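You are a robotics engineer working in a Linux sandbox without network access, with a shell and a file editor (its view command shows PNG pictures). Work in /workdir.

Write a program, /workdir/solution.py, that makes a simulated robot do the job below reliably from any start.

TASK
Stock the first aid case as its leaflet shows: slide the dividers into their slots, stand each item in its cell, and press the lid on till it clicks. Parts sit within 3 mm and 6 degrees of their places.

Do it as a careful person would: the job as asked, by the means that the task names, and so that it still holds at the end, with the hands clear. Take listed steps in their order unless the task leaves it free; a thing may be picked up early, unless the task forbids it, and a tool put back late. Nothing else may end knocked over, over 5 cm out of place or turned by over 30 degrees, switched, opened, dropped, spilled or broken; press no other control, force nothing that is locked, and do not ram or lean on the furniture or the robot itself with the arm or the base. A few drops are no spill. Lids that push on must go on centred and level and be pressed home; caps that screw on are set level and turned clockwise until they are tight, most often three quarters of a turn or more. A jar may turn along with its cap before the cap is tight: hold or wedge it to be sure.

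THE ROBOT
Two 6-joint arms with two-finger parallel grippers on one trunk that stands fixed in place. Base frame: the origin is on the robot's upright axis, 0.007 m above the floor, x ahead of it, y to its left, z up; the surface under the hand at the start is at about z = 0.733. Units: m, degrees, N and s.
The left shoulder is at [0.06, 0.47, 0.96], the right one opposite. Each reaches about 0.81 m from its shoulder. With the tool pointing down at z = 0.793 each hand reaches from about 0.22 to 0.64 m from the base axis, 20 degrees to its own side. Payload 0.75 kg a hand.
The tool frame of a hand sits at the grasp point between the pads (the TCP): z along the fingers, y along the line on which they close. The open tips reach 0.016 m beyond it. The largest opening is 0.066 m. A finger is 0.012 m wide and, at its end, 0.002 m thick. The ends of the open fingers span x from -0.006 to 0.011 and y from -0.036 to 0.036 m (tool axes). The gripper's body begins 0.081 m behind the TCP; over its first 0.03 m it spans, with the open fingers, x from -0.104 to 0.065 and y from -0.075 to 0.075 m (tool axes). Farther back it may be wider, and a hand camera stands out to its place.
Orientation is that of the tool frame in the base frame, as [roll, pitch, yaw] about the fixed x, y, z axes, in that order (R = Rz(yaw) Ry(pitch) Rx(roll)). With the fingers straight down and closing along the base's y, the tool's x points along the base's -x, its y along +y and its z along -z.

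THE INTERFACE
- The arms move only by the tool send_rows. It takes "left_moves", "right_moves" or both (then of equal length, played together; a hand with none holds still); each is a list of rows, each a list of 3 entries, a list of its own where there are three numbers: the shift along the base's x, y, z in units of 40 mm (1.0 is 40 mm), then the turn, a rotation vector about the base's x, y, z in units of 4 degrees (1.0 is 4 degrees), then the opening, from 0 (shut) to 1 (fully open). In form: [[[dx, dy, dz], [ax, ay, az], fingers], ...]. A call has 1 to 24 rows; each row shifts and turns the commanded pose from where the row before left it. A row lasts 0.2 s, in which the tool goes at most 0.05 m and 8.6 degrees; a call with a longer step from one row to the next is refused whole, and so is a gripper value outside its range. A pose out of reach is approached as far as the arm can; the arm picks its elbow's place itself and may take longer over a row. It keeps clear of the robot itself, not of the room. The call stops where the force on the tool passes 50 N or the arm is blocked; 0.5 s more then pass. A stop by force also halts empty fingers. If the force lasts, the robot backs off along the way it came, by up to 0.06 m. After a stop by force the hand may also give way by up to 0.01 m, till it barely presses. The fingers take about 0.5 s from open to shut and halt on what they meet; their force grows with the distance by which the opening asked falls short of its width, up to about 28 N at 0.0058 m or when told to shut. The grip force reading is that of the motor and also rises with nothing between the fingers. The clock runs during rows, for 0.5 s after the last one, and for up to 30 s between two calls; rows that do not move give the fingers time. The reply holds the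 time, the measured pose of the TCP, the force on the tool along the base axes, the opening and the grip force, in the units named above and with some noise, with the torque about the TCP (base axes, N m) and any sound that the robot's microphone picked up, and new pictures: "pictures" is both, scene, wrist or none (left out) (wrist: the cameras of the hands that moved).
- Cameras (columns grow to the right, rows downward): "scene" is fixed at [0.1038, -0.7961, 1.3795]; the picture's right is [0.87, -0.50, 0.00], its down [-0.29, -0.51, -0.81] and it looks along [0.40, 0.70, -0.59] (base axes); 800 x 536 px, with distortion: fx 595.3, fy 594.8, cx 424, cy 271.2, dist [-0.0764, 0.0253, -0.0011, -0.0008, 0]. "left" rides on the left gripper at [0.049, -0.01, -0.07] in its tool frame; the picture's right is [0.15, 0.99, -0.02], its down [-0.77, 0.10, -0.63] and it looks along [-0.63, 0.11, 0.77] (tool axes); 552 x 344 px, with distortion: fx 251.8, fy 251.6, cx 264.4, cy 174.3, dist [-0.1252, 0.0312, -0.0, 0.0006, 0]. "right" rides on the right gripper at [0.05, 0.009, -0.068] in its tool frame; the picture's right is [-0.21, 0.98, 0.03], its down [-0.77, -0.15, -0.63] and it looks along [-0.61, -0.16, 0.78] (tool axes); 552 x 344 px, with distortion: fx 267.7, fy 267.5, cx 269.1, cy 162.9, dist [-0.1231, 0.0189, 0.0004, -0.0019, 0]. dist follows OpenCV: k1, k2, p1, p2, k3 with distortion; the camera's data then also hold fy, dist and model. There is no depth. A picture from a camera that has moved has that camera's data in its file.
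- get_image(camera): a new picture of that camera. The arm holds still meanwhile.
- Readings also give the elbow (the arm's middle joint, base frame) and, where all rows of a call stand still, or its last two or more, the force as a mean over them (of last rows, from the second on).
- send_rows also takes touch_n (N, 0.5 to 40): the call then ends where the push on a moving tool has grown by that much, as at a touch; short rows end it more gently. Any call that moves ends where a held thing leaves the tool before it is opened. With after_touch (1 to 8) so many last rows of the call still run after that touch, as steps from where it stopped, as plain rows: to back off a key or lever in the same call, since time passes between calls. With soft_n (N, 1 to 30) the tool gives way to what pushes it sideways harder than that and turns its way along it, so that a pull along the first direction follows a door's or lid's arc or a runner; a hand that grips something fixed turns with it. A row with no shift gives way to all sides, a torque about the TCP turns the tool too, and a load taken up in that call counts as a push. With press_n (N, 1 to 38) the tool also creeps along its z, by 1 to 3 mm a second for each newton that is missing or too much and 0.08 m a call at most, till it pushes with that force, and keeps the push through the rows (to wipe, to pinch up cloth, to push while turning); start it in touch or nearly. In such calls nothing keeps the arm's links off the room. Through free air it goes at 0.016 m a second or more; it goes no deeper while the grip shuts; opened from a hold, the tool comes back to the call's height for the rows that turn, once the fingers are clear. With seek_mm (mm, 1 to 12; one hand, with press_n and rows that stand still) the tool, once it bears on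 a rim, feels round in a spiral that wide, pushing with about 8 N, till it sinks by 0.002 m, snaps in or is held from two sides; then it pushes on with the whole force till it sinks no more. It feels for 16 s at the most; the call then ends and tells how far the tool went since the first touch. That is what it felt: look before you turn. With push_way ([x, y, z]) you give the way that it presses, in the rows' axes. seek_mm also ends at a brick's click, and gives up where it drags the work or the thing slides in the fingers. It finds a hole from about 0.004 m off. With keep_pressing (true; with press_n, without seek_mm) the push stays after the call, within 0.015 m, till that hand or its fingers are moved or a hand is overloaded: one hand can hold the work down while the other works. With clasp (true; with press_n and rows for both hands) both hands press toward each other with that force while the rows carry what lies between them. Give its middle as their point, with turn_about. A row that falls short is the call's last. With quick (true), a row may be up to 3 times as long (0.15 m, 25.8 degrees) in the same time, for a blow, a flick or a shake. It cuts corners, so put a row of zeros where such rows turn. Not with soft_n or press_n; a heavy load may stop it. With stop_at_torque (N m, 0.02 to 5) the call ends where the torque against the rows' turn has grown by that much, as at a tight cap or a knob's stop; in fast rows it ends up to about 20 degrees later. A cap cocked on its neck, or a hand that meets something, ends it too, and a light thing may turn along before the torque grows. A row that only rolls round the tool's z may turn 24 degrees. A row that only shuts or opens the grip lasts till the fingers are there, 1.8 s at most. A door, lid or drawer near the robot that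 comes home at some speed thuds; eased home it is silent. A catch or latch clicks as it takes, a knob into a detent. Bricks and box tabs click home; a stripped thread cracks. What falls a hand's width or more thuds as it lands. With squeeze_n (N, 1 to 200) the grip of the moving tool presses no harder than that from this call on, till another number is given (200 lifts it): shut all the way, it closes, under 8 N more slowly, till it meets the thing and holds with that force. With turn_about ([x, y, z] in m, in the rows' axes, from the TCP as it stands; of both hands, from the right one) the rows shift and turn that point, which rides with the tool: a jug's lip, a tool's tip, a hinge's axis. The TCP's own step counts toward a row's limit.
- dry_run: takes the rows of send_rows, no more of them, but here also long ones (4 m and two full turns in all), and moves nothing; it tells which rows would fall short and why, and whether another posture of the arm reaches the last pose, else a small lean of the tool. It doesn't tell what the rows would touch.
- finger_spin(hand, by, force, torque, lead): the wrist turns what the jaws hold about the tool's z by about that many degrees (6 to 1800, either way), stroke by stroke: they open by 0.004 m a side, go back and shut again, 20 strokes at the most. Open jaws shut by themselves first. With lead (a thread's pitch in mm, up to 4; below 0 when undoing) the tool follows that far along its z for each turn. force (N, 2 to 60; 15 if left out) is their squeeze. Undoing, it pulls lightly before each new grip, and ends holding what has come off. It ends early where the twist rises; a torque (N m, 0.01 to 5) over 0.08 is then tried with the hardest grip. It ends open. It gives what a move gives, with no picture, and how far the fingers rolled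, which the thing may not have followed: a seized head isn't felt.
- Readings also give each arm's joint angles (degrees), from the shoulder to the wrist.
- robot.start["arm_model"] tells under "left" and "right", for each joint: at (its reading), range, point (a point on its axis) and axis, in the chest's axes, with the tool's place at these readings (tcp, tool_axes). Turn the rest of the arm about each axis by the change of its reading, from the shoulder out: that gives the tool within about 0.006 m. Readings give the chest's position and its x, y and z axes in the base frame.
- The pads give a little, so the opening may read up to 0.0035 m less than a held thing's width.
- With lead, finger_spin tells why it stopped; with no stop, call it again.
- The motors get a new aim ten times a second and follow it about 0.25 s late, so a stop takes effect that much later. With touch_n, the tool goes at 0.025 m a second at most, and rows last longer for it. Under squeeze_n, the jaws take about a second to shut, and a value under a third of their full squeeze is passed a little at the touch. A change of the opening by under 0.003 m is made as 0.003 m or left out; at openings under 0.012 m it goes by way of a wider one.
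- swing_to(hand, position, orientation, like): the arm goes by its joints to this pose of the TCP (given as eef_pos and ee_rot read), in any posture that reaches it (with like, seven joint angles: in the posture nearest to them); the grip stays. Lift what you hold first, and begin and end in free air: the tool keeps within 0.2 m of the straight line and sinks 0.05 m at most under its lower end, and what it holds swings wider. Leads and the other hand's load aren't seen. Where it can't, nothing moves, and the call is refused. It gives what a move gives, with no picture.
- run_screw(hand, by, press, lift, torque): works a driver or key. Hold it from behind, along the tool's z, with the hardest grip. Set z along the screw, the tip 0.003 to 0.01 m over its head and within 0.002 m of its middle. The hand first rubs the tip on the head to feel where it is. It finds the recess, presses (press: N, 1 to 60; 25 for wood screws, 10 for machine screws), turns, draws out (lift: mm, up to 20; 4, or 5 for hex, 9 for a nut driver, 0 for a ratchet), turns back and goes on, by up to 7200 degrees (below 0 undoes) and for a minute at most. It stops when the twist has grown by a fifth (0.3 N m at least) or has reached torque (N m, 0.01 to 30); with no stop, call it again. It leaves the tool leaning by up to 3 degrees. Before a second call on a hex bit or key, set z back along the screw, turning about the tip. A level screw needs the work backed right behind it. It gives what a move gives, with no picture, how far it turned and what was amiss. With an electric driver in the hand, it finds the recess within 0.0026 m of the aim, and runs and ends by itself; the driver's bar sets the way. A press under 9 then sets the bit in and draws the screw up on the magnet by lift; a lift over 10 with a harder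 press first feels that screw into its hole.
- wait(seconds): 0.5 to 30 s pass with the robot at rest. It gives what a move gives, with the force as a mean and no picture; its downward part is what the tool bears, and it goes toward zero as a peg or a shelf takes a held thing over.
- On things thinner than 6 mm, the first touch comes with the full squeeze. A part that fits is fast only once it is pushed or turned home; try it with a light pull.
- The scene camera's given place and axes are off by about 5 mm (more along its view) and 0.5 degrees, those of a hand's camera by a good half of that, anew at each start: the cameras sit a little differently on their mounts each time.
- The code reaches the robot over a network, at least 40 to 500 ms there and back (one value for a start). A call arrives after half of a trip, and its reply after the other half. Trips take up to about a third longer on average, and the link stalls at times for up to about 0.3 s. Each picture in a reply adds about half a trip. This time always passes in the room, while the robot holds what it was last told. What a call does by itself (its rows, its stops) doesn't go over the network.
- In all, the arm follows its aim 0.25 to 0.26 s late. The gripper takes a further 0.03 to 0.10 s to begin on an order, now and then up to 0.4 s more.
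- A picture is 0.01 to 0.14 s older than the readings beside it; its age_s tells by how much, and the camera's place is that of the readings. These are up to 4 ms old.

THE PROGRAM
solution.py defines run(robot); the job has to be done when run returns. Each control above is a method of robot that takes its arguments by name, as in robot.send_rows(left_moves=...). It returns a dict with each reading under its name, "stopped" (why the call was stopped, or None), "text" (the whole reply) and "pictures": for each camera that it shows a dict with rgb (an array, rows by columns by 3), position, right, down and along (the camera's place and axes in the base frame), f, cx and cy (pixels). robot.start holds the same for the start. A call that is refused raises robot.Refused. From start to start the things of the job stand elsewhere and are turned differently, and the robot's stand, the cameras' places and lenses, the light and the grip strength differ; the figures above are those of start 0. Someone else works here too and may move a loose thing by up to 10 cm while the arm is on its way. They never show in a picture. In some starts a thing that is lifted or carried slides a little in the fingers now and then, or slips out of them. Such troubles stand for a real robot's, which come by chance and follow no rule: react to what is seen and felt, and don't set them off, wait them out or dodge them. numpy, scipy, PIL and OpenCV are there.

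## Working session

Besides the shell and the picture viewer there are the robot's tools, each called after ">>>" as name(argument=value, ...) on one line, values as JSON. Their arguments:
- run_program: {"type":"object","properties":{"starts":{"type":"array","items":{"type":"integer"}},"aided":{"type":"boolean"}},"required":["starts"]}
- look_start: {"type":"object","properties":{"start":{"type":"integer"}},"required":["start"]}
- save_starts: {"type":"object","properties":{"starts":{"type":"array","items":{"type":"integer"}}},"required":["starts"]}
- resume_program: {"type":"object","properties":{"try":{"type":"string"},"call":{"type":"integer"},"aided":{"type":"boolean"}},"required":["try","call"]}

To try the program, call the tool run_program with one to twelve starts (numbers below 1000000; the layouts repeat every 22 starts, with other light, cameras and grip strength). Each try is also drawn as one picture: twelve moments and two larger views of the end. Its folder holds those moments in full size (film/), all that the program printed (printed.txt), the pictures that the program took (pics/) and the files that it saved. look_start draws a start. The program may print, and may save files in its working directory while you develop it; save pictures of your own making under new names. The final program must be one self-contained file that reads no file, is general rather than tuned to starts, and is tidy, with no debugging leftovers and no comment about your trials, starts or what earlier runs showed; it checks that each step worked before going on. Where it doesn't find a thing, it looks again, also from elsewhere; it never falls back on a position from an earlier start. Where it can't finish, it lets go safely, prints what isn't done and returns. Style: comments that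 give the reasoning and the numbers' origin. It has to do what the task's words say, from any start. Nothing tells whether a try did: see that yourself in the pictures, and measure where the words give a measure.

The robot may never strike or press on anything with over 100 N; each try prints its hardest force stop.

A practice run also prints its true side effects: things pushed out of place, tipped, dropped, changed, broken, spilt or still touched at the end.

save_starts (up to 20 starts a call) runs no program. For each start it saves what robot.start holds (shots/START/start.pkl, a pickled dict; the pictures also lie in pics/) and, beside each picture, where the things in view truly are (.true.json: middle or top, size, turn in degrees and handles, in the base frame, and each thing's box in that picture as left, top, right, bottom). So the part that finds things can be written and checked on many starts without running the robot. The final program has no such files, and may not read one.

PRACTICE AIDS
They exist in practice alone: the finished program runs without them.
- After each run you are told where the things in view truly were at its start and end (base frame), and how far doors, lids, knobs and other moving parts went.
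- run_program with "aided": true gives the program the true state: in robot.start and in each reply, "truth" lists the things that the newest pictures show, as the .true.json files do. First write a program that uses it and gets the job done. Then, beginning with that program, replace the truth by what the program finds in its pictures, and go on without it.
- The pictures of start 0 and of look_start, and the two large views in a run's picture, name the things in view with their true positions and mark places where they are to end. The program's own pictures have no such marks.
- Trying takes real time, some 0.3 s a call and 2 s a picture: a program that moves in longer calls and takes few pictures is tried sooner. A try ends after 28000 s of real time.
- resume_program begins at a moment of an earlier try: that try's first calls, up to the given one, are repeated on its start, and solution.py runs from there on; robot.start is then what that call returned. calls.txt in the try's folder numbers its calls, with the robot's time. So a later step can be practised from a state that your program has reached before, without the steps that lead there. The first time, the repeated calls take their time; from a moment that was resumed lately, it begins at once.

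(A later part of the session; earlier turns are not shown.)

```bash
cd /workdir && cat src/40_case.py src/42_leaflet.py src/45_plan.py
```

```text
# ----------------------------------------------------------------------------
# The case, which also serves as the target that both arms are calibrated on
# ----------------------------------------------------------------------------

class CaseTracker:
    """Where the case is, and the zeros of the twelve joints that make all views of it agree.

    The case stands level, so it also gives the true vertical and the table's height.
    """

    def __init__(self, arms):
        self.arms = arms
        zeros = np.tile([1, 1, 1.2, 2.2, 2.2, 2.2], 2) * DEG
        self.estimate = Estimate(np.r_[np.zeros(12), 0.5, 0.08, 0.74, -90 * DEG], np.r_[zeros, 1, 1, 8 * MM, 1])
        self.publish()

    @property
    def table(self):
        return self.estimate.mean[14]

    def publish(self):
        self.case = CASE.at(upright(*self.estimate.mean[12:]))
        for arm, zeros in zip(self.arms, self.estimate.mean[:12].reshape(2, 6)):
            arm.zeros = zeros.copy()

    def doubt(self, shift, turn, frame=None):
        """The case may have been moved by so much, from where it was or from this pose."""
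        if frame is not None:
            self.estimate.mean[[12, 13, 15]] = *frame[:2, 3], yaw_of(frame)
        self.estimate.loosen(slice(12, 16), [shift, shift, 0, turn])
        self.publish()

    def match(self, view, guess, others=()):
        """The best fit near the guess. The ribs repeat, so one unit to either side is tried too."""
        fit = Fit(guess, [view], others, ANYHOW, (8, 6, 4, 2))
        while True:
            beside = [Fit(guess.at(fit.thing.frame @ pose((side * PITCH * MM, 0, 0))), [view], others, ANYHOW, (3, 2))
                      for side in (-1, 1)]
            best = max(beside, key=lambda fit: fit.quality)
            if best.quality < fit.quality + 0.005:
                return fit
            fit = best

    def search(self, view, middle, half_width, yaws, others=()):
        """The best fit anywhere in a square; an arm not yet calibrated sees it higher or lower."""
        scan = Scan([view], middle, half_width)
        guesses = [guess for height in self.table + np.array([-14, 0, 14]) * MM
                   for guess in scan.candidates(self.case.at(pose((0, 0, height))), yaws, 2)]
        fits = [Fit(guess, [view], others, ANYHOW, (6, 4, 2)) for guess in guesses]
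        return fits and self.match(view, max(fits, key=lambda fit: fit.quality * fit.count ** 0.5).thing, others)

    def absorb(self, view, fit):
        """Takes in a sighting, and returns by how many standard deviations it was unexpected."""
        tool, jacobian = view.arm.chain.forward(view.angles + view.arm.zeros)
        lever = np.eye(6)
        lever[:3, 3:] = np.cross(np.eye(3), self.case.place - tool[:3, 3]).T
        terms = np.zeros((6, 16))
        first = 6 * self.arms.index(view.arm)
        terms[:, first:first + 6] = -lever @ jacobian
        terms[[0, 1, 2, 5], [12, 13, 14, 15]] = 1
        noise = fit.covariance + lever @ np.diag(spread(0.5 * MM, 0.15 * DEG) ** 2) @ lever.T
        miss = step_to(self.case.frame, fit.thing.frame)
        surprise = self.estimate.surprise(terms, miss, noise)
        self.estimate.update(terms, miss, noise)
        self.publish()
        view.refresh()
        return surprise


# ----------------------------------------------------------------------------
# The leaflet
# ----------------------------------------------------------------------------

def seat_at(row, units):
    """The pose, in the case, of a part whose middle is so many units from the row's left end."""
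    return pose(np.array([(units - UNITS / 2) * PITCH, row * ROW, FLOOR]) * MM)


def read_drawing(view, leaflet):
    """The dividers and the items, each with its seat, from the drawing; None if it isn't clear.

    The items fill both rows from end to end, so the order is sought whose colours fit best.
    """
    def shade(xs, ys):
        points = np.stack(np.meshgrid(xs, ys, 0.0), -1)[:, :, 0] * PANEL_SCALE
        rgb, shown = view.rectified(carry(leaflet.frame @ PANEL, points))
        return rgb[shown > 0.9].mean(0) if shown.mean() > 0.7 else np.full(3, np.nan)

    light = shade(np.linspace(-0.12, 0.12, 60), np.linspace(-0.06, 0.06, 30))
    lengths = {item.name: int(np.ceil(item.size[0] / MM / PITCH)) for item in ITEMS}

    @functools.lru_cache(maxsize=None)
    def cell(item, filled):
        row, first = (FAR, NEAR)[filled // UNITS], filled % UNITS
        last = first + lengths[item.name]
        seat, steps = seat_at(row, (first + last) / 2), np.linspace(-0.31, 0.31, 9)
        ink = shade(seat[0, 3] + steps * item.size[0], seat[1, 3] + steps * item.size[1]) / light
        misfit = np.sum((ink - INKS[item.colour]) ** 2) if last <= UNITS else np.inf
        return misfit, ((item, seat),) + ((DIVIDER, seat_at(row, last)),) * (last < UNITS)

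    @functools.lru_cache(maxsize=None)
    def best(items, filled):
        orders = [(cell(item, filled), best(items - {item}, filled + lengths[item.name])) for item in items]
        return min(((one[0] + rest[0], one[1] + rest[1]) for one, rest in orders),
                   key=lambda order: order[0], default=(0, ()))

    misfit, seats = best(frozenset(ITEMS), 0)
    note('leaflet misfit %.3f' % misfit)  #DEV
    return sorted(seats, key=lambda entry: entry[0] is not DIVIDER) if misfit < 0.3 else None


# ----------------------------------------------------------------------------
# Planning: what the hand would touch, how to hold a part, and where to put the case
# ----------------------------------------------------------------------------

class Terrain:
    """The heights of all that stands on the table. The hand comes from above, so that is enough."""

    CORNER, CELLS = np.array([0.0, -0.85]), (640, 1130)
    MARGINS = GRID * np.array([1, 2, 4, 8, 16])

    def __init__(self, ground, things):
        heights = np.full(self.CELLS, ground, np.float32)
        for window, tops in map(self.patch, things):
            heights[window] = np.maximum(heights[window], tops)
        self.bare, self.levels = heights <= np.float32(ground), []
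        for growth in np.diff(self.MARGINS, prepend=0):
            disc = cv2.getStructuringElement(cv2.MORPH_ELLIPSE, (2 * round(growth / GRID) + 1,) * 2)
            heights = cv2.dilate(heights, disc) + np.float32(growth)
            self.levels.append(heights.ravel())

    @classmethod
    def cells(cls, points):
        return np.clip(((points[..., :2] - cls.CORNER) / GRID + 0.5).astype(int), 0, np.subtract(cls.CELLS, 1))

    @classmethod
    @functools.lru_cache(maxsize=64)
    def patch(cls, thing):
        cells = cls.cells(carry(thing.frame, thing.corners))
        window = tuple(map(slice, cells.min(0), cells.max(0) + 1))
        places = np.moveaxis(np.mgrid[window], 0, -1) * GRID + cls.CORNER - thing.place[:2]
        rays = unit(np.dstack([places, np.full(places.shape[:2], -1000)]).reshape(-1, 3))
        eye = thing.place + 1000 * UP
        return window, (eye[2] - cast([thing], eye, rays)[0]).reshape(places.shape[:2])

    def distances(self):
        return (ndimage.distance_transform_edt(self.bare) - ndimage.distance_transform_edt(~self.bare)) * GRID

    def room(self, frames, points):
        """For each frame, how far these points of it are from all things, as seen from above."""
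        cells = self.cells(points @ frames[:, :2, :3].swapaxes(1, 2) + frames[:, None, :2, 3])
        return self.distances[cells[..., 0], cells[..., 1]].min(1)

    def clearance(self, frames, points):
        """For each frame, the widest of the margins by which all these points of it stay clear."""
        frames = np.reshape(frames, (-1, 4, 4)).astype(np.float32)
        moved = (points.astype(np.float32) @ frames[:, :3, :3].swapaxes(1, 2) + frames[:, None, :3, 3]).reshape(-1, 3)
        cells, near = self.cells(moved) @ [self.CELLS[1], 1], np.arange(len(moved))
        out = np.full(len(frames), self.MARGINS[-1])
        for heights, less in zip(self.levels[::-1], [*self.MARGINS[-2::-1], 0]):
            near = near[moved[near, 2] < heights[cells[near]]]
            out[near // len(points)] = less
        return out


def effort(arm, tools):
    """How awkward each pose of the tool is; infinite out of reach. Upright holds are the surest."""
    lean, sideways = np.arctan2(-tools[..., 2, 0], -tools[..., 2, 2]), np.arcsin(np.clip(tools[..., 2, 1], -1, 1))
    out = np.full(lean.shape, np.inf)
    fair = (np.abs(lean) < 53 * DEG) & (np.abs(sideways) < 35 * DEG)
    if fair.any():
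        slack, roll = arm.chain.slack(tools[fair]), arm.chain.angles(tools[fair])[:, 5]
        out[fair] = np.where(slack > 0, np.exp(-np.abs(slack) / (6 * DEG)) + 0.3 * (roll / np.pi) ** 2, np.inf)
    return out + (lean / (40 * DEG)) ** 2 + (sideways / (20 * DEG)) ** 2


Move = collections.namedtuple('Move', 'cost arm thing grip opening goal')
PLAY = 11 * MM      # by which the fingers are wider apart than what they go round


def plan_move(arm, thing, goals, terrain):
    """The easiest grip that both takes the thing where it is and puts it at one of the goals."""
    ends = [thing.frame @ thing.turns, (np.reshape(goals, (-1, 1, 4, 4)) @ thing.turns).reshape(-1, 4, 4)]
    tools = [frames[:, None] @ thing.grips for frames in ends]
    costs = [effort(arm, poses) for poses in tools]
    openings = np.minimum(thing.widths + PLAY, OPEN)
    for poses, cost in zip(tools, costs):
        usable = np.isfinite(cost) & np.isfinite(costs[0].min(0) + costs[1].min(0))
        for opening in np.unique(openings):
            chosen = usable & (openings == opening)
            with np.errstate(divide='ignore'):
                cost[chosen] += 2 * MM / terrain.clearance(poses[chosen], arm.skin(opening))
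    totals = costs[0].min(0) + costs[1].min(0) + thing.drawbacks
    best = totals.argmin()
    origin, goal = (frames[cost[:, best].argmin()] for frames, cost in zip(ends, costs))
    return Move(totals[best], arm, thing.at(origin), thing.grips[best], openings[best], goal)


def part_way(origin, goals, share):
    """Upright poses that lie by this share on the way from the origin to each goal."""
    yaws = yaw_of(origin) + share * wrap(np.arctan2(goals[..., 1, 0], goals[..., 0, 0]) - yaw_of(origin))
    out = origin + share * (goals - origin)
    out[..., :3, :3] = Rotation.from_rotvec(yaws[..., None] * UP).as_matrix()
    return out


FOOT = np.array([(x, y, 0) for x in np.linspace(-0.128, 0.128, 21) for y in np.linspace(-0.067, 0.067, 11)
                 if abs(x) > 0.127 or abs(y) > 0.066])      # points round the case's foot


def plan_station(case, tasks, terrain, borders):
    """Where to slide the case so that the tasks (arm, part, seat) are easiest; None if it may stay.

    The shoulders are so far apart that the far slots are mostly out of the right arm's reach.
    """
    steps = np.arange(-0.24, 0.25, 0.012)
    frames = np.array([upright(*case.place, yaw_of(case.frame) + turn) for turn in np.arange(-30, 91, 6) * DEG])
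    frames = frames[:, None].repeat(len(steps) ** 2, 1)
    frames[..., :2, 3] += list(itertools.product(steps, steps))
    frames = frames.reshape(-1, 4, 4)

    def overhang(points):
        moved = points @ frames[:, :2, :3].swapaxes(1, 2) + frames[:, None, :2, 3]
        return (moved @ borders[:, :2].T + borders[:, 2]).max((1, 2))

    frames = frames[overhang(np.zeros((1, 3))) < -0.035]       # its weight stays well over the table
    frames = frames[terrain.room(frames, FOOT) > 8 * MM]
    for share in np.arange(0.2, 1, 0.2):                        # a slide can bend so far round a corner
        frames = frames[terrain.room(part_way(case.frame, frames, share), FOOT) > -25 * MM]
    costs = (12 * MM / terrain.room(frames, FOOT)) ** 2 + (np.maximum(overhang(FOOT), 0) / 0.05) ** 2
    costs += 2 * np.linalg.norm(frames[:, :3, 3] - case.place, axis=1)
    frames, costs = np.r_[[case.frame], frames], np.r_[-0.6, costs]     # a small gain isn't worth a move
    efforts = np.minimum([least_effort(frames, *task) for task in tasks], 20)
    costs += np.mean(efforts, 0) + np.max(efforts, 0)
    return frames[costs.argmin()] if costs.argmin() else None


def plan_slide(origin, goal, terrain):
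    """Poses of the case, some 20 mm or 8 degrees apart, that lead to the goal along the middle of gaps."""
    count = np.ceil(max(np.linalg.norm(step_to(origin, goal).reshape(2, 3), axis=1) / (0.02, 8 * DEG)))
    shifts = np.array([pose((x * MM, y * MM, 0)) for x in range(-14, 15, 2) for y in range(-14, 15, 2)])
    way = [origin]
    for left in np.arange(count, 1, -1):
        frames = shifts @ part_way(way[-1], goal, 1 / left)
        costs = np.exp(-terrain.room(frames, FOOT) / (6 * MM)) + np.sum((shifts[:, :3, 3] / 0.02) ** 2, 1)
        way.append(frames[costs.argmin()])
    return way[1:] + [goal]


def least_effort(frames, arm, part, seat):
    """For each of these poses of the case, the effort of the easiest grip on the seated part."""
    grips = part.grips[part.plain]
    tools = (seat @ part.turns[::len(part.turns) // 2, None] @ grips).reshape(-1, 4, 4)
    return effort(arm, frames[:, None] @ tools).min(1)
```

```bash
cd /workdir && cat src/50_bench.py
```

```text
# ----------------------------------------------------------------------------
# What is known of the table, and the looking that it takes
# ----------------------------------------------------------------------------

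class Stuck(Exception):
    """The job can't be finished."""


class Mishap(Stuck):
    """A step went wrong, but may be tried again."""


# Ways to look at a place: slant from the vertical, bearing from the shoulder's, and roll (degrees).
SIGHTS = np.array(list(itertools.product(range(5, 66, 10), range(-75, 76, 15), range(-60, 61, 15))))
ALL_ROUND = [(20, 0, 0), (45, -40, 40), (30, -30, -50), (45, 40, -40), (30, 30, 50)]
FROM_ABOVE = [(5, 0, 0), (25, -45, 15), (25, 45, -15)]
TRAY_FLOOR = 4 * MM
NUDGED = np.diag([4 * MM, 4 * MM, 2 * MM, 0.5 * DEG, 0.5 * DEG, 3 * DEG])
SHIFTED = np.diag([10 * MM, 10 * MM, 3 * MM, 0, 0, 10 * DEG])


class Bench:
    def __init__(self, robot):
        self.left, self.right = self.arms = [Arm(robot, side) for side in ('left', 'right')]
        self.tracker = CaseTracker(self.arms)
        self.unseen = [UNSEEN.at(self.case.frame)]
        self.trays, self.leaflet = [], []
        self.loose = []         # parts that have been found and aren't in their seats
        self.seated = []        # parts in their seats, with their poses in the case
        self.at_work = list(self.arms)

    @property
    def case(self):
        return self.tracker.case

    @property
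    def contents(self):
        return [part.at(self.case.frame @ part.frame) for part in self.seated]

    @property
    def surroundings(self):
        return [*self.trays, *self.leaflet, *self.loose]

    def terrain(self, without=None):
        things = [self.case, *self.contents, *self.surroundings, *self.unseen]
        return Terrain(self.tracker.table, [thing for thing in things if thing is not without])

    def park(self, arm, **options):
        self.at_work.remove(arm)
        arm.move(arm.chain.within_reach(raised(arm.tool, max(0, self.tracker.table + 0.2 - arm.tool[2, 3]))),
                 arm.home, **options)

    def travel(self, arm, goal, **options):
        """Goes up, across at the least height that clears everything, and down. One arm works at a time."""
        for other in set(self.at_work) - {arm}:
            self.park(other)
        self.at_work = [arm]
        terrain, skin = self.terrain(), arm.skin(max(arm.gap, arm.opening))
        for height in max(arm.tool[2, 3], goal[2, 3]) + np.arange(0, 0.2, 0.015):
            ends = [arm.chain.within_reach(raised(end, height - end[2, 3])) for end in (arm.tool, goal)]
            if terrain.clearance(arm.chain.line(*ends, 0.012), skin).min() > 0.02:
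                break
        corners = [corner for corner, end in zip(ends, (arm.tool, goal)) if corner[2, 3] > end[2, 3] + MM]
        if not arm.move(*corners, goal, **options):
            raise Mishap(f'the {arm.side} arm was stopped on its way: {arm.reply["stopped"]}')

    def look(self, arm, place, distance, sight):
        """A view of the place, taken as nearly in the given way as the arm can."""
        axis = unit(TIP / 2 - arm.mount[:3, 3])         # the line of sight between the fingers
        plumb = pose(turn=unit(np.cross(UP, DOWN @ axis)) * np.arccos(axis[2]))[:3, :3] @ DOWN
        bearing = np.arctan2(*(place - arm.chain.shoulder)[1::-1])
        slant, turn, roll = SIGHTS.T * DEG
        tools = np.tile(np.eye(4), (5, len(SIGHTS), 1, 1))
        tools[..., :3, :3] = Rotation.from_euler('ZYZ', np.c_[bearing + turn, -slant, roll]).as_matrix() @ plumb
        stretches = np.array([[1], [1.15], [1.3], [1.55], [1.9]])
        aims = arm.mount[:3, 3] + axis * stretches * distance
        tools[..., :3, 3] = place - np.einsum('knij,kj->kni', tools[..., :3, :3], aims)
        costs = np.sum(((SIGHTS - sight) / [20, 45, 45]) ** 2, 1) + ((stretches - 1) / 0.3) ** 2
        fair = arm.chain.slack(tools) > 2 * DEG
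        tools = tools[fair][np.argsort(costs[fair])]
        terrain, skin = self.terrain(), arm.skin(OPEN)
        for tool in tools:
            if terrain.clearance(tool, skin)[0] > 0.02:
                arm.opening = OPEN
                self.travel(arm, tool, pictures='wrist')
                return arm.view()
        return None

    def looks(self, arm, place, distance, sights):
        return (view for sight in sights if (view := self.look(arm, place, distance, sight)))

    def sight_case(self, view, held=(), wide=0.0):
        """The case's pose as this view has it, or None. With `wide` it is sought so far around."""
        others = [*self.contents, *self.loose, *held]
        fit = self.tracker.match(view, self.case, others) if wide else Fit(self.case, [view], others, ANYHOW, (8, 6, 4, 2))
        if fit.support < 0.66 and wide:
            yaws = yaw_of(self.case.frame) + np.arange(-45, 46, 3) * DEG
            fit = self.tracker.search(view, self.case.place, 0.15 + wide, yaws, others) or fit
        show('case', fit)  #DEV
        if fit.support < (0.6 if wide else 0.53) or fit.count < 80:
            return None
        surprise = self.tracker.absorb(view, fit)
        fit = Fit(self.case, [view], others, NUDGED, (4, 3, 2))
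        note('   surprise %.1f' % surprise, brief(fit.thing.frame), 's%.2f' % fit.support)  #DEV
        return fit.thing.frame

    def calibrate(self, arm):
        """Finds the camera's mount and white, and the joints' zeros, in views of the case all round."""
        views, whites = [], []
        mounted = False
        for distance, sight in zip([0.36] + [0.26] * 10, ALL_ROUND[:1] + ALL_ROUND * 2):
            view = self.look(arm, self.case.middle, distance if views else 0.36, sight)
            if view and (mounted := mounted or arm.find_mount([view])) and self.sight_case(view, wide=0.18) is not None:
                views.append(view)
                rgb = covered(view, self.case)['white'] * arm.white
                rgb = rgb[rgb.max(1) < 248]
                rgb = rgb[rgb.sum(1) >= np.median(rgb.sum(1))]
                whites.append(np.median(rgb / rgb.mean(1, keepdims=True), 0))
                arm.white = np.median(whites, 0)
                self.unseen = [UNSEEN.at(self.case.frame)]
                if len(views) > len(ALL_ROUND):
                    for view in views:
                        view.refresh()
                    return views
        raise Stuck(f'the case is not to be seen from the {arm.side} hand')

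    def spot(self, thing, views, place, half_width):
        """The best fit of a big thing that stands on the table, turned about as the case is."""
        yaws = yaw_of(self.case.frame) + np.arange(-40, 41, 2) * DEG
        guesses = Scan(views, place, half_width).candidates(thing.at(pose(self.tracker.table * UP)), yaws, 4)
        fit = max((Fit(guess, views, (), ON_TABLE, (12, 8, 4, 3)) for guess in guesses), key=lambda fit: fit.support)
        show(thing.name, fit)  #DEV
        return fit

    def measure_tray(self, tray, views):
        """The trays come in various sizes, so each side is shifted to where the views confirm it best."""
        frame = raised(tray.frame, self.tracker.table - tray.place[2])
        sides = np.transpose(span(tray.size[:2] / MM))
        for side in np.eye(4).reshape(4, 2, 2):
            sides = max((sides + by * side for by in range(-24, 25, 3)), key=lambda sides: Fit(
                make_tray(*sides).at(frame), views, self.loose, 0.02 * ON_TABLE, (3,)).support)
        tray = make_tray(*sides).at(frame)
        show('tray', Fit(tray, views, self.loose, 0.02 * ON_TABLE, (3,))); note('   sides', sides.ravel())  #DEV
        return tray

    def read_leaflet(self, views):
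        place = carry(self.case.frame, [0, 0.2, 0.05])
        for sight in ((55, 0, 0), (55, -30, 0), (45, 30, 0)):
            views += self.looks(self.right, place, 0.3, [sight])
            fit = self.spot(LEAFLET, views, place, 0.34)
            if fit.support > 0.7:
                self.leaflet = [fit.thing]
                break
        for leaflet, arm in itertools.product(self.leaflet, self.arms[::-1]):
            for view in self.looks(arm, (leaflet.frame @ PANEL)[:3, 3], 0.2, [(55, 0, 0), (45, arm.sign * 30, 0)]):
                fit = Fit(leaflet, [view], (), np.diag(spread(3 * MM, 0.5 * DEG)), (6, 3, 2))
                show('panel', fit)  #DEV
                if seats := read_drawing(view, fit.thing):
                    return seats
        raise Stuck('the leaflet cannot be read')

    def recognise(self, parts, views, place, half_width):
        """Adds those of the parts that the views show to the loose ones, and returns the others."""
        scan, missing, fits = Scan(views, place, half_width), list(parts), []
        known = [self.case, *self.contents, *self.loose]
        for part, count in collections.Counter(parts).items():
            standing = part.at(pose((self.tracker.table + TRAY_FLOOR) * UP))
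            for guess in scan.candidates(standing, np.arange(0, 360 / len(part.turns), 5 if len(part.turns) == 2 else 15) * DEG, count + 4):
                fits.append((part, Fit(guess, views, known, SHIFTED, (5, 4, 3, 2))))
        for part, fit in sorted(fits, key=lambda entry: -entry[1].quality):
            known = [self.case, *self.contents, *self.loose]
            inner = fit.thing.inner_points
            if part in missing and all(np.mean(other.distance(inner) < 2 * MM) < 0.2 for other in known):
                fit = Fit(fit.thing, views, known, SHIFTED, (3, 2))
                show(part.name, fit, save=False)  #DEV
                if fit.support > 0.45 and fit.colouring > 0.3:
                    missing.remove(part)
                    self.loose.append(fit.thing)
        show_all(views, self.loose)  #DEV
        return missing

    def survey(self):
        """Finds everything, and returns the parts with their seats in the order of the work."""
        for arm in self.arms:
            self.park(arm)
        self.calibrate(self.left)
        seats = self.read_leaflet(self.calibrate(self.right))
        for arm, parts in ((self.right, [DIVIDER] * 8 + [LID]), (self.left, ITEMS)):
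            place = carry(self.case.frame, [-arm.sign * 0.31, -0.05, 0])
            views = list(self.looks(arm, place, 0.38, FROM_ABOVE[:1]))
            tray = self.spot(TRAYS[arm.side], views, place, 0.32).thing
            place = tray.place
            views += self.looks(arm, carry(tray.frame, [0, -tray.size[1] / 5, 0]), 0.3, FROM_ABOVE)
            missing = self.recognise(parts, views, place, 0.26)
            self.trays.append(self.measure_tray(self.spot(TRAYS[arm.side], views, place, 0.28).thing, views))
            note('missing', [part.name for part in missing])  #DEV
        self.unseen = []
        # The trays stand on the table, so all that lies between them is table too.
        corners = np.concatenate([carry(thing.frame, thing.corners) for thing in (*self.trays, self.case)])
        self.borders = ConvexHull(corners[:, :2]).equations
        return seats

    def search(self, part, near):
        """Looks for one more of this part: first near the place, then all over the table."""
        spots = [near] + [tray.place for tray in self.trays]
        for place in spots:
            arm = min(self.arms, key=lambda arm: np.linalg.norm(place - arm.chain.shoulder))
            views = list(self.looks(arm, place, 0.26, FROM_ABOVE))
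            if views and not self.recognise([part], views, place, 0.22):
                return
        raise Stuck(f'the {part.name} is not to be found')
```

```bash
cd /workdir && cat src/60_job.py
```

```text
# ----------------------------------------------------------------------------
# The job
# ----------------------------------------------------------------------------

IN_HAND = np.array([2 * MM, 0.3 * MM, 2 * MM, 1.5 * DEG, 3 * DEG, 0.7 * DEG])     # about the fingers' ends
LID_SEAT = pose((0, 0, 27 * MM))


class Job(Bench):
    steps = ()

    def find_case(self, arm):
        for looker in (other for other in (arm, *self.arms) if not other.held):
            for view in self.looks(looker, self.case.middle, 0.28, FROM_ABOVE):
                if self.sight_case(view, wide=0.15) is not None:
                    return
        raise Stuck('the case is not to be seen')

    def bring_case(self, tasks):
        """Slides the case to where the tasks are easy."""
        # A touch on their tray topples the dividers, so it is given a wider berth.
        berths = [tray.at(pose(shift) @ tray.frame) for tray in self.trays[:1] for shift in ((0, 7 * MM, 0),)
                  if any(thing.name == DIVIDER.name for thing in self.loose)]
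        obstacles = Terrain(0, self.surroundings + berths)
        for _ in range(5):
            station = plan_station(self.case, tasks, obstacles, self.borders)
            if station is None:
                return
            terrain, way = self.terrain(without=self.case), plan_slide(self.case.frame, station, obstacles)
            note('station', brief(station), 'room', obstacles.room(np.array([self.case.frame, *way]), FOOT) / MM)  #DEV
            while way:
                move = min((plan_move(arm, self.case, way[-1], terrain) for arm in self.arms), key=lambda move: move.cost)
                if np.isfinite(move.cost):
                    self.slide_case(move, way)
                    self.find_case(move.arm)
                    break
                del way[-2:]
            note('   now', brief(self.case.frame))  #DEV

    def slide_case(self, move, way):
        """The case twists in the fingers and the arm trails, so each leg starts from a new sighting."""
        arm, grip = move.arm, inverse(self.case.frame) @ move.thing.frame @ move.grip
        note('slide', arm.side, brief(self.case.frame), brief(way[-1]), 'grip', grip[:3, 3] / MM, 'cost %.1f' % move.cost)  #DEV
        arm.opening = move.opening
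        self.travel(arm, raised(self.case.frame @ grip, 0.05), pictures='wrist')
        self.tracker.doubt(2 * MM, 1 * DEG)
        seen = self.sight_case(arm.view())
        if seen is None:
            return
        tool = seen @ grip
        arm.move(raised(tool, 0.025), pace=0.012)
        if arm.feel(tool):
            arm.grip(0, squeeze_n=CASE.squeeze)
            note('   gap', arm.gap)  #DEV
            for goal in way + way[-1:]:
                tool = goal @ inverse(raised(self.case.frame, goal[2, 3] - self.tracker.table)) @ tool
                if arm.gap < 2 * MM or arm.chain.slack(tool) < -2 * DEG:
                    break
                moved = arm.move(tool, pace=0.008, free=False, stride=5 * MM, pictures='wrist')
                self.tracker.doubt(4 * MM, 3 * DEG, arm.tool @ inverse(grip))
                if self.sight_case(arm.view()) is None or not moved or arm.miss(tool).max() > 0.015:
                    break
                grip = inverse(self.case.frame) @ arm.tool
                note('   leg', mmdeg(step_to(goal, self.case.frame))[[0, 1, 5]], mmdeg(step_to(tool, arm.tool)))  #DEV
            arm.relax()
            arm.grip(move.opening)
        self.tracker.doubt(0.01, 5 * DEG)
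        arm.move(raised(arm.tool, 0.045), pace=0.015)

    def take(self, part, goal):
        """Picks up the handiest part of this kind, in a grip that suits the goal."""
        things = [thing for thing in self.loose if thing.name == part.name]
        moves = [(plan_move(arm, thing, goal, terrain), thing) for thing in things
                 for terrain in [self.terrain(without=thing)] for arm in self.arms]
        move, thing = min(moves, key=lambda entry: entry[0].cost)
        if np.isinf(move.cost):
            raise Stuck(f'no grip takes the {part.name} to its place')
        arm, tool = move.arm, move.thing.frame @ move.grip
        note('take', part.name, arm.side, brief(move.thing.frame), 'cost %.1f' % move.cost, 'tip', carry(move.grip, TIP) / MM, 'axis', move.grip[:3, 2] * 100)  #DEV
        rise = carry(thing.frame, thing.corners)[:, 2].max() - carry(tool, TIP)[2] + 24 * MM
        arm.opening = OPEN
        aside = np.sign(arm.mount[1, 3]) * (OPEN - move.opening) / 2
        terrain, skin = self.terrain(), arm.skin(OPEN)
        peeks = [raised(tool @ pose((30 * MM, aside, -back * MM)), up * MM) for up in range(0, 100, 10) for back in (60, 90)]
        self.travel(arm, next((peek for peek in peeks if terrain.clearance(peek, skin)[0] > 0.01), peeks[-1]), pictures='wrist')
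        self.loose.remove(thing)
        self.last_seen = thing.place
        fit = Fit(move.thing, [arm.view()], [self.case, *self.contents, *self.loose], NUDGED, (12, 8, 5, 3, 2))
        show('before', fit)  #DEV
        note('   shift', mmdeg(step_to(move.thing.frame, fit.thing.frame)))  #DEV
        if fit.support < 0.5:
            raise Mishap(f'the {part.name} is not where it was')
        tool = fit.thing.frame @ move.grip
        arm.opening = move.opening
        arm.move(raised(tool, max(rise, arm.tool[2, 3] - tool[2, 3])), pace=0.02)
        arm.move(raised(tool, rise - 16 * MM), pace=0.012)
        arm.settle(raised(tool, rise - 16 * MM), 2 * MM, 4 * MM)
        if not arm.feel(tool):
            arm.move(raised(tool, rise), free=False)
            raise Mishap(f'the fingers met something at the {part.name}')
        arm.settle(tool, 2 * MM)
        if part is DIVIDER:
            arm.grip(part.shut, squeeze_n=5)
        arm.grip(part.shut, squeeze_n=part.squeeze)
        note('   gap %.1f' % (arm.gap / MM), arm.reply[arm.side + '_gripper_force'])  #DEV
        arm.held = part.at(pose((inverse(arm.tool) @ tool)[:3, 3] * [1, 0, 1]) @ inverse(move.grip))
        if part is DIVIDER:
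            arm.move(raised(arm.tool, 0.014), pace=0.004, stride=2 * MM)
        arm.move(raised(tool, 0.04), pace=0.012)
        if arm.gap < 0.4 * part.widths.min():
            raise Mishap(f'the {part.name} was missed')
        return arm, inverse(goal) @ move.goal

    def sight_held(self, view):
        """Measures how the part sits in the fingers, and returns it."""
        arm = view.arm
        guess, axes = arm.held.at(view.tool @ arm.held.frame), view.tool[:3, :3]
        freedom = linalg.block_diag(axes, axes)
        freedom[:3, 3:] = np.cross(axes.T, guess.place - carry(view.tool, TIP)).T
        if arm.held.name == LID.name:
            freedom *= [1, 5, 1, 3, 1, 1]
        fits = [Fit(guess, [view], (), freedom * IN_HAND, (4, 3, 2), (x, 0, 0.6 * x, 0, turn, 0))
                for x in (0, -0.6, 0.6) for turn in (0, -0.7, 0.7)]
        fits.append(Fit(guess, [view], (), freedom * IN_HAND, (14, 10, 6, 4, 2)))
        fit = max(fits, key=lambda fit: fit.support)
        show('held', fit)  #DEV
        note('   in hand', mmdeg(step_to(np.eye(4), inverse(guess.frame) @ fit.thing.frame)), [round(f.support * 100) for f in fits])  #DEV
        if fit.support > 0.5:
            arm.held = arm.held.at(inverse(view.tool) @ fit.thing.frame)
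        return arm.held.sign.at(view.tool @ arm.held.frame)

    def vantage(self, arm, tool):
        """A pose near this one, turned alike, from which much of the case shows past the hand and its load."""
        steps = np.linspace(-1, 1, 7) * (0.09 + arm.held.size[1] * 0.6)
        shifts = np.array(list(itertools.product(steps, steps, (0.012, 0.05))))
        tools = np.array([pose(shift) @ tool for shift in shifts])
        usable = (arm.chain.slack(tools) > 0) & (self.terrain().clearance(tools, arm.skin(arm.gap)) > 0.01)
        view, best = copy.copy(arm.last_view), (np.inf, raised(tool, 0.012))
        view.gap = arm.gap
        for cost, tool in sorted(zip(np.sum((shifts[usable] / 0.15) ** 2, 1), tools[usable]), key=lambda entry: entry[0]):
            if cost + 0.2 < best[0]:
                view.refresh(tool)
                outline = Outline(view, self.case, [*self.contents, arm.held.sign.at(tool @ arm.held.frame)])
                best = min(best, (cost + 150 / (outline.count + 1), tool), key=lambda entry: entry[0])
        return best[1]

    def hover(self, arm, target):
        """Brings the held part to this pose in the case, and returns the case's pose as seen from there."""
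        self.travel(arm, self.vantage(arm, self.case.frame @ target @ inverse(arm.held.frame)), pictures='wrist')
        view = arm.view()
        self.tracker.doubt(2 * MM, 1 * DEG)
        case = self.sight_case(view, [self.sight_held(view)])
        if case is None:
            note('CASE NOT SEEN')  #DEV
            self.find_case(self.arms[arm is self.left])
            case = self.case.frame
        tool = case @ target @ inverse(arm.held.frame)
        self.travel(arm, tool, pace=0.02, pictures='wrist')
        view = arm.view()
        part = self.sight_held(view)
        fit = Fit(CASE.at(case), [view], [*self.contents, part], NUDGED * [0.4, 0.4, 0.5, 0.4, 0.4, 0.15], (4, 3, 2))
        show('near', fit)  #DEV
        compare(part, fit.thing.frame)  #DEV
        return fit.thing.frame if fit.support > 0.5 else case

    def slide_in(self, arm, seat):
        """A divider has 0.6 mm of play lengthwise and no lead-in, which is less than the arm errs.

        So it goes in by one corner, is drawn against that end of the slot, and is then set level.
        """
        toward = -np.sign(inverse(arm.held.frame)[1, 0])        # the way that the hand leans

        def tilted(angle, inward, upward):
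            corner = np.array([0, -toward * DIVIDER.size[1] / 2, 0])
            shift = np.array([0, toward * (inward - 0.65), RIM - FLOOR + upward]) * MM
            return seat @ pose(corner + shift, (toward * angle * DEG, 0, 0)) @ pose(-corner)

        def sunk():
            return RIM * MM - carry(inverse(case) @ arm.tool @ arm.held.frame, DIVIDER.corners)[:, 2].min()

        for inward in (2.7, 4, 1.5, 2.7, 5):
            case = self.hover(arm, tilted(8, inward, 9))
            tools = [case @ tilted(*step) @ inverse(arm.held.frame) for step in (
                (8, inward, 4), (8, inward, -9), (7, inward - 4, -12), (0, inward - 4.5, -16), (0, 0, -31))]
            arm.move(tools[0], pace=0.01)
            arm.settle(tools[0], 1.5 * MM, 4 * MM)
            arm.move(tools[1], pace=0.006, free=False)
            note('   corner %.1f' % (sunk() / MM), mmdeg(step_to(tools[1], arm.tool)))  #DEV
            if sunk() > 3 * MM:
                arm.move(*tools[2:4], pace=0.004, free=False)
                note('   half %.1f' % (sunk() / MM), mmdeg(step_to(tools[3], arm.tool)))  #DEV
                if sunk() > 9 * MM:
                    arm.move(tools[4], pace=0.008, free=False)
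                    note('   down %.1f' % (sunk() / MM), mmdeg(step_to(tools[4], arm.tool)))  #DEV
                    return
            arm.move(raised(arm.tool, sunk() + 15 * MM), pace=0.008, free=False)
        raise Stuck('the divider does not go into its slot')

    def stand_in(self, arm, seat):
        for _ in range(3):
            tool = self.hover(arm, raised(seat, 80 * MM)) @ seat @ inverse(arm.held.frame)
            arm.move(raised(tool, 76 * MM), pace=0.012)
            if all(arm.feel(raised(tool, height * MM)) for height in (54, 35, 19, 1.5)):
                arm.settle(raised(tool, 1.5 * MM), 1 * MM, 2 * MM)
                return
            arm.move(raised(tool, 90 * MM), pace=0.012, free=False)
        raise Stuck(f'the {arm.held.name} does not go into its cell')

    def put_on(self, arm, seat):
        def tilted(share, outward, upward):
            corner = np.array([0.128, 0.067, 0])
            return seat @ pose(corner + np.array([outward, outward, 9 + upward]) * MM, share * DEG * np.array([-3, 1.6, 0])) @ pose(-corner)

        case = self.hover(arm, raised(seat, 62 * MM))
        tools = [case @ tilted(*step) @ inverse(arm.held.frame) for step in (
            (0, 0, 48), (0, 0, 25), (1, 2.5, 5), (1, 2.5, -10), (1, -1.5, -11), (0, -1, -11), (0, 0, -13))]
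        arm.move(tools[0], pace=0.012)
        arm.heard = ''
        for tool in tools[1:]:
            arm.feel(tool, pace=0.005)
            note('   lid', mmdeg(step_to(np.eye(4), inverse(case @ seat) @ arm.tool @ arm.held.frame)), arm.reply[arm.side + '_force'])  #DEV
        arm.press((12, 22, 30, 36, 41, 45, 46), until=lambda: arm.heard)
        note('   rest', mmdeg(step_to(np.eye(4), inverse(case @ seat) @ arm.tool @ arm.held.frame)), arm.reply[arm.side + '_force'])  #DEV

    def let_go(self, arm, seat):
        """Opens, draws back, and tells whether the part sits well."""
        part, arm.held = arm.held, None
        arm.grip(min(arm.gap + PLAY, OPEN))
        arm.move(raised(arm.tool, 0.035), pace=0.01)
        self.seated.append(part.at(seat))
        view = self.look(arm, self.contents[-1].middle, 0.2, (25, 30, -30))
        self.seated.pop()
        self.tracker.doubt(3 * MM, 2 * DEG)
        case = self.sight_case(view, [part.sign.at(self.case.frame @ seat)])
        if case is None:
            raise Stuck('the case is lost')
        fit = Fit(part.at(case @ seat), [view], [CASE.at(case), *self.contents], np.diag([3 * MM, 3 * MM, 0.7 * MM, DEG, DEG, 3 * DEG]), (6, 4, 3, 2))
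        show('after', fit)  #DEV
        note('   SEAT', part.name, mmdeg(step_to(np.eye(4), inverse(case @ seat) @ fit.thing.frame)), 's%.2f' % fit.support)  #DEV
        compare(fit.thing, case)  #DEV
        self.seated.append(part.at(seat))
        return True

    def stock(self, part, seat):
        for _ in range(3):
            try:
                if not any(thing.name == part.name for thing in self.loose):
                    self.search(part, self.last_seen)
                arm, turn = self.take(part, self.case.frame @ seat)
                {DIVIDER: self.slide_in, LID: self.put_on}.get(part, self.stand_in)(arm, seat @ turn)
                if self.let_go(arm, seat):
                    return
            except Mishap as mishap:
                note('MISHAP', mishap)  #DEV
                for arm in self.at_work:
                    arm.held = None
        raise Stuck(f'the {part.name} would not go into its place')

    def work(self):
        if not self.steps:  #DEV
            self.steps = self.survey() + [(LID, LID_SEAT)]
        self.last_seen = self.trays[1].place
        while self.steps:
            checkpoint(self)  #DEV
            part, seat = self.steps[0]
            part = SAME(part)  #DEV
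            if len(self.steps) == 19:
                self.bring_case([(self.right, part, seat) for part, seat in self.steps[:8]])
            if len(self.steps) == 11:
                self.bring_case([(self.left, part, seat) for part, seat in self.steps[:-1]] + [(self.right, LID, LID_SEAT)])
            self.stock(part, seat)
            del self.steps[0]
        checkpoint(self)  #DEV


def run(robot):
    job = Job(robot)
    job = restore(job, robot)  #DEV
    try:
        job.work()
    except Stuck as trouble:
        print(f'Not done: {trouble}.')
    for arm in list(job.at_work):
        job.park(arm)
```

```bash
cd /workdir && cat tail_dev.py dev.py sm.py ed.py lg.sh replay.py exp_b.py
```

```text
# ---- development only ----
import os, pickle, time, traceback
np.set_printoptions(precision=1, suppress=True, linewidth=220)
class Dev:
    calls = 0; shots = 0; log = None; truth = {}; t = 0; pics = 0; fits = []
def note(*a):
    Dev.log = Dev.log or open('log.txt', 'w')
    print('%3d' % Dev.calls, *a, file=Dev.log, flush=True)
def brief(F):
    return '(%.1f %.1f %.1f y%.1f t%.1f)' % (*F[:3, 3] / MM, yaw_of(F) / DEG, tilt_of(F) / DEG)
def mmdeg(step):
    return step / spread(MM, DEG)
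def overlay(view, things, others=()):
    im = cv2.resize(view.raw[..., ::-1].copy(), None, fx=1.5, fy=1.5, interpolation=cv2.INTER_CUBIC)
    for t in things:
        o = Outline(view, t, [x for x in [*things, *others] if x is not t])
        for u in (o.pixels if o.count else []): cv2.circle(im, tuple(np.round((u + .5) * 1.5 - .5).astype(int).tolist()), 1, (0, 255, 0) if t.colour in ('orange', 'red', 'pink') else (0, 0, 255), -1)
    return im
def show(tag, fit, save=True):
    note('   fit', tag, brief(fit.thing.frame), 's%.2f c%.2f n%d' % (fit.support, fit.colouring, fit.count))
    for v in fit.views:
        if not hasattr(v, 'png'): v.png = cv2.imencode('.png', v.raw)[1]
    Dev.fits.append(dict(call=Dev.calls, tag=tag, name=fit.thing.name, frame=fit.thing.frame, guess=fit.guess, support=fit.support, others=[(t.name, t.frame) for t in fit.others], truth=Dev.truth,
        views=[dict(png=v.png, side=v.arm.side, white=v.arm.white, mount=v.arm.mount, tool=v.tool, gap=v.gap, focal=v.focal, centre=v.centre, distortion=v.distortion) for v in fit.views]))
    if save:
        for v in fit.views[-2:]:
            Dev.shots += 1; cv2.imwrite('d%03d_%03d_%s.jpg' % (Dev.calls, Dev.shots, tag.split()[0]), overlay(v, [fit.thing], fit.others))
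def show_all(views, things):
    for v in views:
        Dev.shots += 1; cv2.imwrite('d%03d_%03d_all.jpg' % (Dev.calls, Dev.shots), overlay(v, things))
class Saver(pickle.Pickler):
    def persistent_id(self, o):
        if isinstance(o, Tap): return 'robot'
        if isinstance(o, type) and globals().get(o.__name__) is o: return o.__name__
        return SHARED.get(id(o))
SHARED = {id(getattr(p, k) if k else p): (i, k) for i, p in enumerate([CASE, DIVIDER, LID, *ITEMS]) for k in ('', 'solids', 'grips', 'widths', 'drawbacks')}
SAME = lambda part: part
def checkpoint(job):
    note('CHECKPOINT', len(job.steps), 'cpu %.0f' % time.process_time())
    Saver(open('state%d.pkl' % Dev.calls, 'wb')).dump(job)
    if len(job.steps) <= STOP_AT: raise Stuck('stop')
STOP_AT = int(open('/workdir/stop_at.txt').read())
def restore(job, robot):
    if robot.start['t'] < .5: return job
    import glob
    for folder, call in (l.split() for l in open('/workdir/resume.txt')):
        class Loader(pickle.Unpickler):
            def persistent_load(self, k):
                if k == 'robot': return robot
                if isinstance(k, str): return globals()[k]
                p = [CASE, DIVIDER, LID, *ITEMS][k[0]]
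                return getattr(p, k[1]) if k[1] else p
        old = Loader(open(f'/workdir/runs/{folder}/state{call}.pkl', 'rb')).load()
        if all(np.linalg.norm(a.reading[:3, 3] - b.reading[:3, 3]) < .004 for a, b in zip(old.arms, job.arms)):
            Dev.calls = int(call); note('restored', folder, call); return old
    raise RuntimeError('no state')
def truth_report():
    T = Dev.truth; c = [t for t in T if t['name'] == 'first aid case']
    if not c: return
    F = upright(*c[0]['centre'][:2], c[0]['foot_top_z'][0], c[0]['yaw'] * DEG); s = ''
    for t in T:
        p = carry(inverse(F), t['centre']) / MM
        if t is not c[0] and abs(p[0]) < 135 and abs(p[1]) < 75: s += ' %s%s/%s' % (t['name'][:3], p.round().astype(int), t.get('tilt'))
    note('   truth', brief(F), s)
def compare(thing, seen):
    T = Dev.truth; c = [t for t in T if t['name'] == 'first aid case']
    mine = carry(inverse(seen), thing.middle) / MM; rel = inverse(seen) @ thing.frame
    if not c: return
    F = upright(*c[0]['centre'][:2], c[0]['foot_top_z'][0], c[0]['yaw'] * DEG)
    if abs(wrap(yaw_of(F) - yaw_of(seen))) > 2: F = F @ upright(0, 0, 0, np.pi)
    t = min((t for t in T if t is not c[0]), key=lambda t: np.linalg.norm(carry(inverse(F), t['centre']) / MM - mine), default=None)
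    if t: note('   truth', t['name'], carry(inverse(F), t['centre']) / MM, 'tilt', t.get('tilt'), 'yaw %.0f' % wrap(t.get('yaw', 0) - yaw_of(F) / DEG, 180), 'mine', mine, 'tilt %.1f yaw %.1f' % (tilt_of(rel) / DEG, wrap(yaw_of(rel) / DEG, 180)))
class Tap:
    def __init__(self, robot):
        self.robot, self.start, self.Refused, self.replies = robot, robot.start, robot.Refused, []
    def __getattr__(self, name):
        def call(**k):
            r = getattr(self.robot, name)(**k); Dev.calls += 1
            c = dict(r); c['pictures'] = {n: {**p, 'rgb': cv2.imencode('.png', np.asarray(p['rgb']))[1]} for n, p in (r.get('pictures') or {}).items()}
            self.replies.append((name, k, c))
            if r.get('stopped'): note('STOPPED', r['stopped'])
            extra = [l for l in r.get('text', '').split('\n') if not l.startswith(('t:', 'left', 'right', 'chest', 'truth', 'stops so far', 'stopped in'))]
            if extra: note('TEXT', ' / '.join(extra)[:300])
            if 'truth' in r and r['truth']: Dev.truth = r['truth']
            return r
        return call
plain_run = run
def run(robot):
    tap = Tap(robot)
    try:
        plain_run(tap)
    except Exception:
        note(traceback.format_exc()); print(traceback.format_exc()[-600:])
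    if type(robot).__name__ != 'Replay':
        pickle.dump((robot.start, tap.replies), open('replies.pkl', 'wb')); pickle.dump(Dev.fits, open('fits.pkl', 'wb'))
    print('calls', Dev.calls, 'cpu %.0f' % time.process_time())
import glob,time,pickle,sys
for _f in sorted(glob.glob('/workdir/src/*.py')): exec(compile(open(_f).read(),_f,'exec'))
from data import survey
from mont import mont
np.set_printoptions(precision=2,suppress=True,linewidth=200)
def draw(view,things,others=(),scale=1,col=(0,0,255)):
    im=cv2.resize(view.raw[...,::-1].copy(),None,fx=scale,fy=scale,interpolation=cv2.INTER_CUBIC)
    for t in things:
        o=Outline(view,t,[x for x in list(things)+list(others) if x is not t])
        if o.count:
            for u in o.pixels: cv2.circle(im,tuple(np.round((u+.5)*scale-.5).astype(int).tolist()),int(scale>2),col,-1)
    return im
def camframe(p): return pose(p['position'],Rotation.from_matrix(np.array([p['right'],p['down'],p['along']]).T).as_matrix())
def load(n):
    st,log,tr=survey(n); c=pickle.load(open(f'/workdir/cal/{n}.pkl','rb'))
    class R: start=st
    arms={h:Arm(R,h) for h in ('left','right')}; V=[]
    for k,a in enumerate(arms.values()): a.zeros,a.mount,a.white=c['zeros'][k],c['mount'][k],c['white'][k]
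    for l in log:
        a=arms[l['h']]; a.read(l['r']); v=a.view(); v.tag=l['tag']; V.append(v)
    return V,c,tr,arms
def shape_terms(o,thing,variants,h):
    """pixels per unit of each parameter"""
    P=carry(inverse(thing.frame),o.points); A,B=thing.edge_ends[:,0],thing.edge_ends[:,1]
    t=np.clip(((P[:,None]-A)*(B-A)).sum(2)/((B-A)**2).sum(1),0,1); k=np.linalg.norm(A+t[...,None]*(B-A)-P[:,None],axis=2).argmin(1); t=t[np.arange(len(P)),k]
    idx=[];off=0
    for so in thing.solids:
        idx.append(off+np.abs(so.edge_ends[:,:,None]-so.corners).sum(3).argmin(2)); off+=len(so.corners)
    idx=np.concatenate(idx)[k]; out=[]
    for w in variants:
        d=(w.corners-thing.corners)/h; out.append((((d[idx[:,0]]*(1-t[:,None])+d[idx[:,1]]*t[:,None])@thing.frame[:3,:3].T)*o.terms[:,:3]).sum(1))
    return np.array(out).T
def fit_shape(maker,p,inst,rounds=(4,3,2,2),fixed=(),prior=3.):
    """inst: list of [frame,views,others,freedom]; last fitted frames are returned"""
    keys=[k for k in p if k not in fixed]; p=dict(p); cur=[i[0] for i in inst]; am=[np.zeros(i[3].shape[1]) for i in inst]
    for R in rounds:
        th=maker(**p); var=[maker(**{**p,k:p[k]+.05}) for k in keys]; N=np.eye(len(keys))/prior**2; b=np.zeros(len(keys)); sup=[]; back=[]
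        for j,(F,views,others,fr) in enumerate(inst):
            t=th.at(nudged(F,fr@am[j])); os=[o for v in views if (o:=Outline(v,t,others)).count]
            if not os: back.append(None); continue
            off,fo=map(np.concatenate,zip(*(o.search(R) for o in os))); A=np.concatenate([o.terms for o in os])@fr; S=np.concatenate([shape_terms(o,t,var,.05) for o in os])
            off=off+A@am[j]; x=am[j]
            for it in range(4):
                w=fo*4*min(1,40*len(os)/len(fo))/(1+((off-A@x)/(R*.3))**2); Ni=np.linalg.inv(A.T@(A*w[:,None])+np.eye(A.shape[1])); x=Ni@A.T@(w*off)
            C=S.T@(A*w[:,None]); N+=S.T@(S*w[:,None])-C@Ni@C.T; b+=S.T@(w*off)-C@x; sup.append((fo*np.exp(-((off-A@x)/1.2)**2)).mean()); back.append((x,Ni@C.T))
        d=np.linalg.solve(N,b)
        for j,k in enumerate(back):
            if k: am[j]=k[0]-k[1]@d; cur[j]=nudged(inst[j][0],inst[j][3]@am[j])
        for k,x in zip(keys,d): p[k]=round(float(p[k]+x),2)
    print(len(sup),'support %.2f'%np.mean(sup),p,np.sqrt(np.diag(np.linalg.inv(N))))
    return p,cur
BYNAME = {t.name: t for t in [CASE, DIVIDER, LID, LEAFLET, *ITEMS, *TRAYS.values()]}
def fits(folder, *tags):
    """the fits that a try has shown, with their views rebuilt"""
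    import types
    for f in pickle.load(open(f'/workdir/runs/{folder}/fits.pkl', 'rb')):
        if tags and f['tag'] not in tags: continue
        vs = []
        for d in f['views']:
            v = View.__new__(View); v.raw = cv2.imdecode(d['png'], 1); v.arm = types.SimpleNamespace(side=d['side'], white=d['white'], mount=d['mount'])
            v.gap, v.focal, v.centre, v.distortion = d['gap'], d['focal'], d['centre'], d['distortion']; v.refresh(d['tool']); vs.append(v)
        yield types.SimpleNamespace(**{**f, 'views': vs, 'thing': BYNAME[f['name']].at(f['frame']), 'others': [BYNAME[n].at(F) for n, F in f['others']], 'folder': folder})
"""sm.py RUN [-v]: anomalies in tries' logs"""
import sys, re, glob, math, numpy as np
verbose = '-v' in sys.argv
for pat in (a for a in sys.argv[1:] if a != '-v'):
  for f in sorted(glob.glob(f'/workdir/runs/{pat}*/log.txt'), key=lambda f: int(f.split('start')[1].split('/')[0])):
    print('==', f.split('/')[-2]); what = ''
    for l in open(f):
        w = l.split(); t = re.sub(r'\s+', ' ', l.strip()).replace('[ ', '[')
        if len(w) < 2: continue
        k = w[1]; odd = False
        if k == 'take':
            m = re.match(r'(\d+) take (.*) (left|right) .* cost (\S+) .*axis \[(.*)\]', t)
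            what = '%s %s c%s L%.0f' % (m[2][:9], m[3][0], m[4], math.degrees(math.acos(min(1, -float(m[5].split()[2]) / 100))))
        elif k == 'fit' and w[2] in ('before', 'held'): odd = float(w[-3][1:]) < .5; t = ' '.join(w[:3] + w[-3:])
        elif k == 'in' and w[2] == 'hand':
            v = np.abs(np.array(t[t.index('[') + 1:t.index(']')].split(), float)); odd = v[:3].max() > 4 or v[3:].max() > 5; t = t[:t.index(']')]
        elif k == 'shift': v = np.abs(np.array(t[t.index('[') + 1:t.index(']')].split(), float)); odd = v[:2].max() > 7
        elif k == 'corner': odd = float(w[2]) < 3
        elif k == 'half': odd = float(w[2]) < 9
        elif k == 'SEAT':
            v = np.abs(np.array(t[t.index('[') + 1:t.index(']')].split(), float)); odd = v[:3].max() > 2.4 or v[3:].max() > 5
        elif k == 'surprise': odd = float(w[2]) > 6; t = ' '.join(w[:3])
        else: odd = k.isupper() and k != 'CHECKPOINT' or k == 'missing' and w[2] != '[]' or 'Error' in l
        if odd: print('  %s | %s' % (t[:150], what))
def sub(path, old, new):
    s = open(path).read(); assert s.count(old) == 1, (path, old[:50], s.count(old)); open(path, 'w').write(s.replace(old, new))
def between(path, a, b, new):
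    s = open(path).read(); i = s.index(a); j = s.index(b, i + 1) if b else len(s); open(path, 'w').write(s[:i] + new + s[j:])
#!/bin/sh
# lg.sh FOLDER from to
awk -v a=$2 -v b=$3 '$1>=a && $1<=b' /workdir/runs/$1/log.txt | grep -v "TEXT stops so far" | tr -s ' ' | cut -c1-${4:-130}
"""replay.py FOLDER [code]: reruns a try's own solution.py (plus extra code) on its recorded replies, in /tmp/replay"""
import sys, os, pickle, cv2
folder = '/workdir/runs/' + sys.argv[1]; extra = open(sys.argv[2]).read() if sys.argv[2:] else ''
start, replies = pickle.load(open(folder + '/replies.pkl', 'rb')); it = iter(replies)
class Replay:
    Refused = RuntimeError
    def send_rows(self, **k):
        r = dict(next(it)[2]); r['pictures'] = {n: {**p, 'rgb': cv2.imdecode(p['rgb'], 1)} for n, p in r['pictures'].items()}; return r
Replay.start = start
os.makedirs('/tmp/replay', exist_ok=True); os.chdir('/tmp/replay')
g = {'__name__': 'sol'}; exec(compile(open(folder + '/solution.py').read() + extra, 'sol', 'exec'), g); g['STOP_AT'] = -1
g['run'](Replay())

def work(self):
    arm = self.left; thing = [t for t in self.loose if 'elastic' in t.name][0]; self.loose.remove(thing)
    def tr(): return [np.array(t['centre']) * 1000 for t in Dev.truth if 'elastic' in t['name']]
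    def see(tag):
        nonlocal thing
        self.loose.append(thing); v = self.look(arm, thing.middle, 0.17, (5, 0, 0)); self.loose.remove(thing)
        f = max((Fit(thing, [v], (), NUDGED, (12, 8, 5, 3, 2), (a, b, 0, 0, 0, 0)) for a in (-2, 0, 2) for b in (-2, 0, 2)), key=lambda f: f.quality); show(tag, f); thing = f.thing
    for sq, shut, lean, head in ((1, 0, 0, -25), (1.5, 0, 25, 60), (2, 0, 25, 20), (3, 0, 25, 60)):
        see('before')
        tool = hand_pose(thing.place + 0.035 * UP, head * DEG, lean * DEG) @ pose(-TIP)
        arm.opening = 0.052; arm.move(raised(tool, 0.06), raised(tool, .03), pace=.02); arm.move(tool, pace=.008); a = tr()
        arm.grip(shut, squeeze_n=sq); note('G', sq, arm.gap, arm.reply['left_gripper_force'], a, tr())
        for h in (.04, .08, .04, 0.001):
            arm.move(raised(tool, h), pace=.015); note('G  ', h, arm.gap, arm.reply['left_gripper_force'], tr())
        arm.grip(.055); arm.move(raised(tool, .05))
        see('after')
        for _ in range(3): arm.read(arm.robot.wait(seconds=30))
    see('before')
Job.work = work
```

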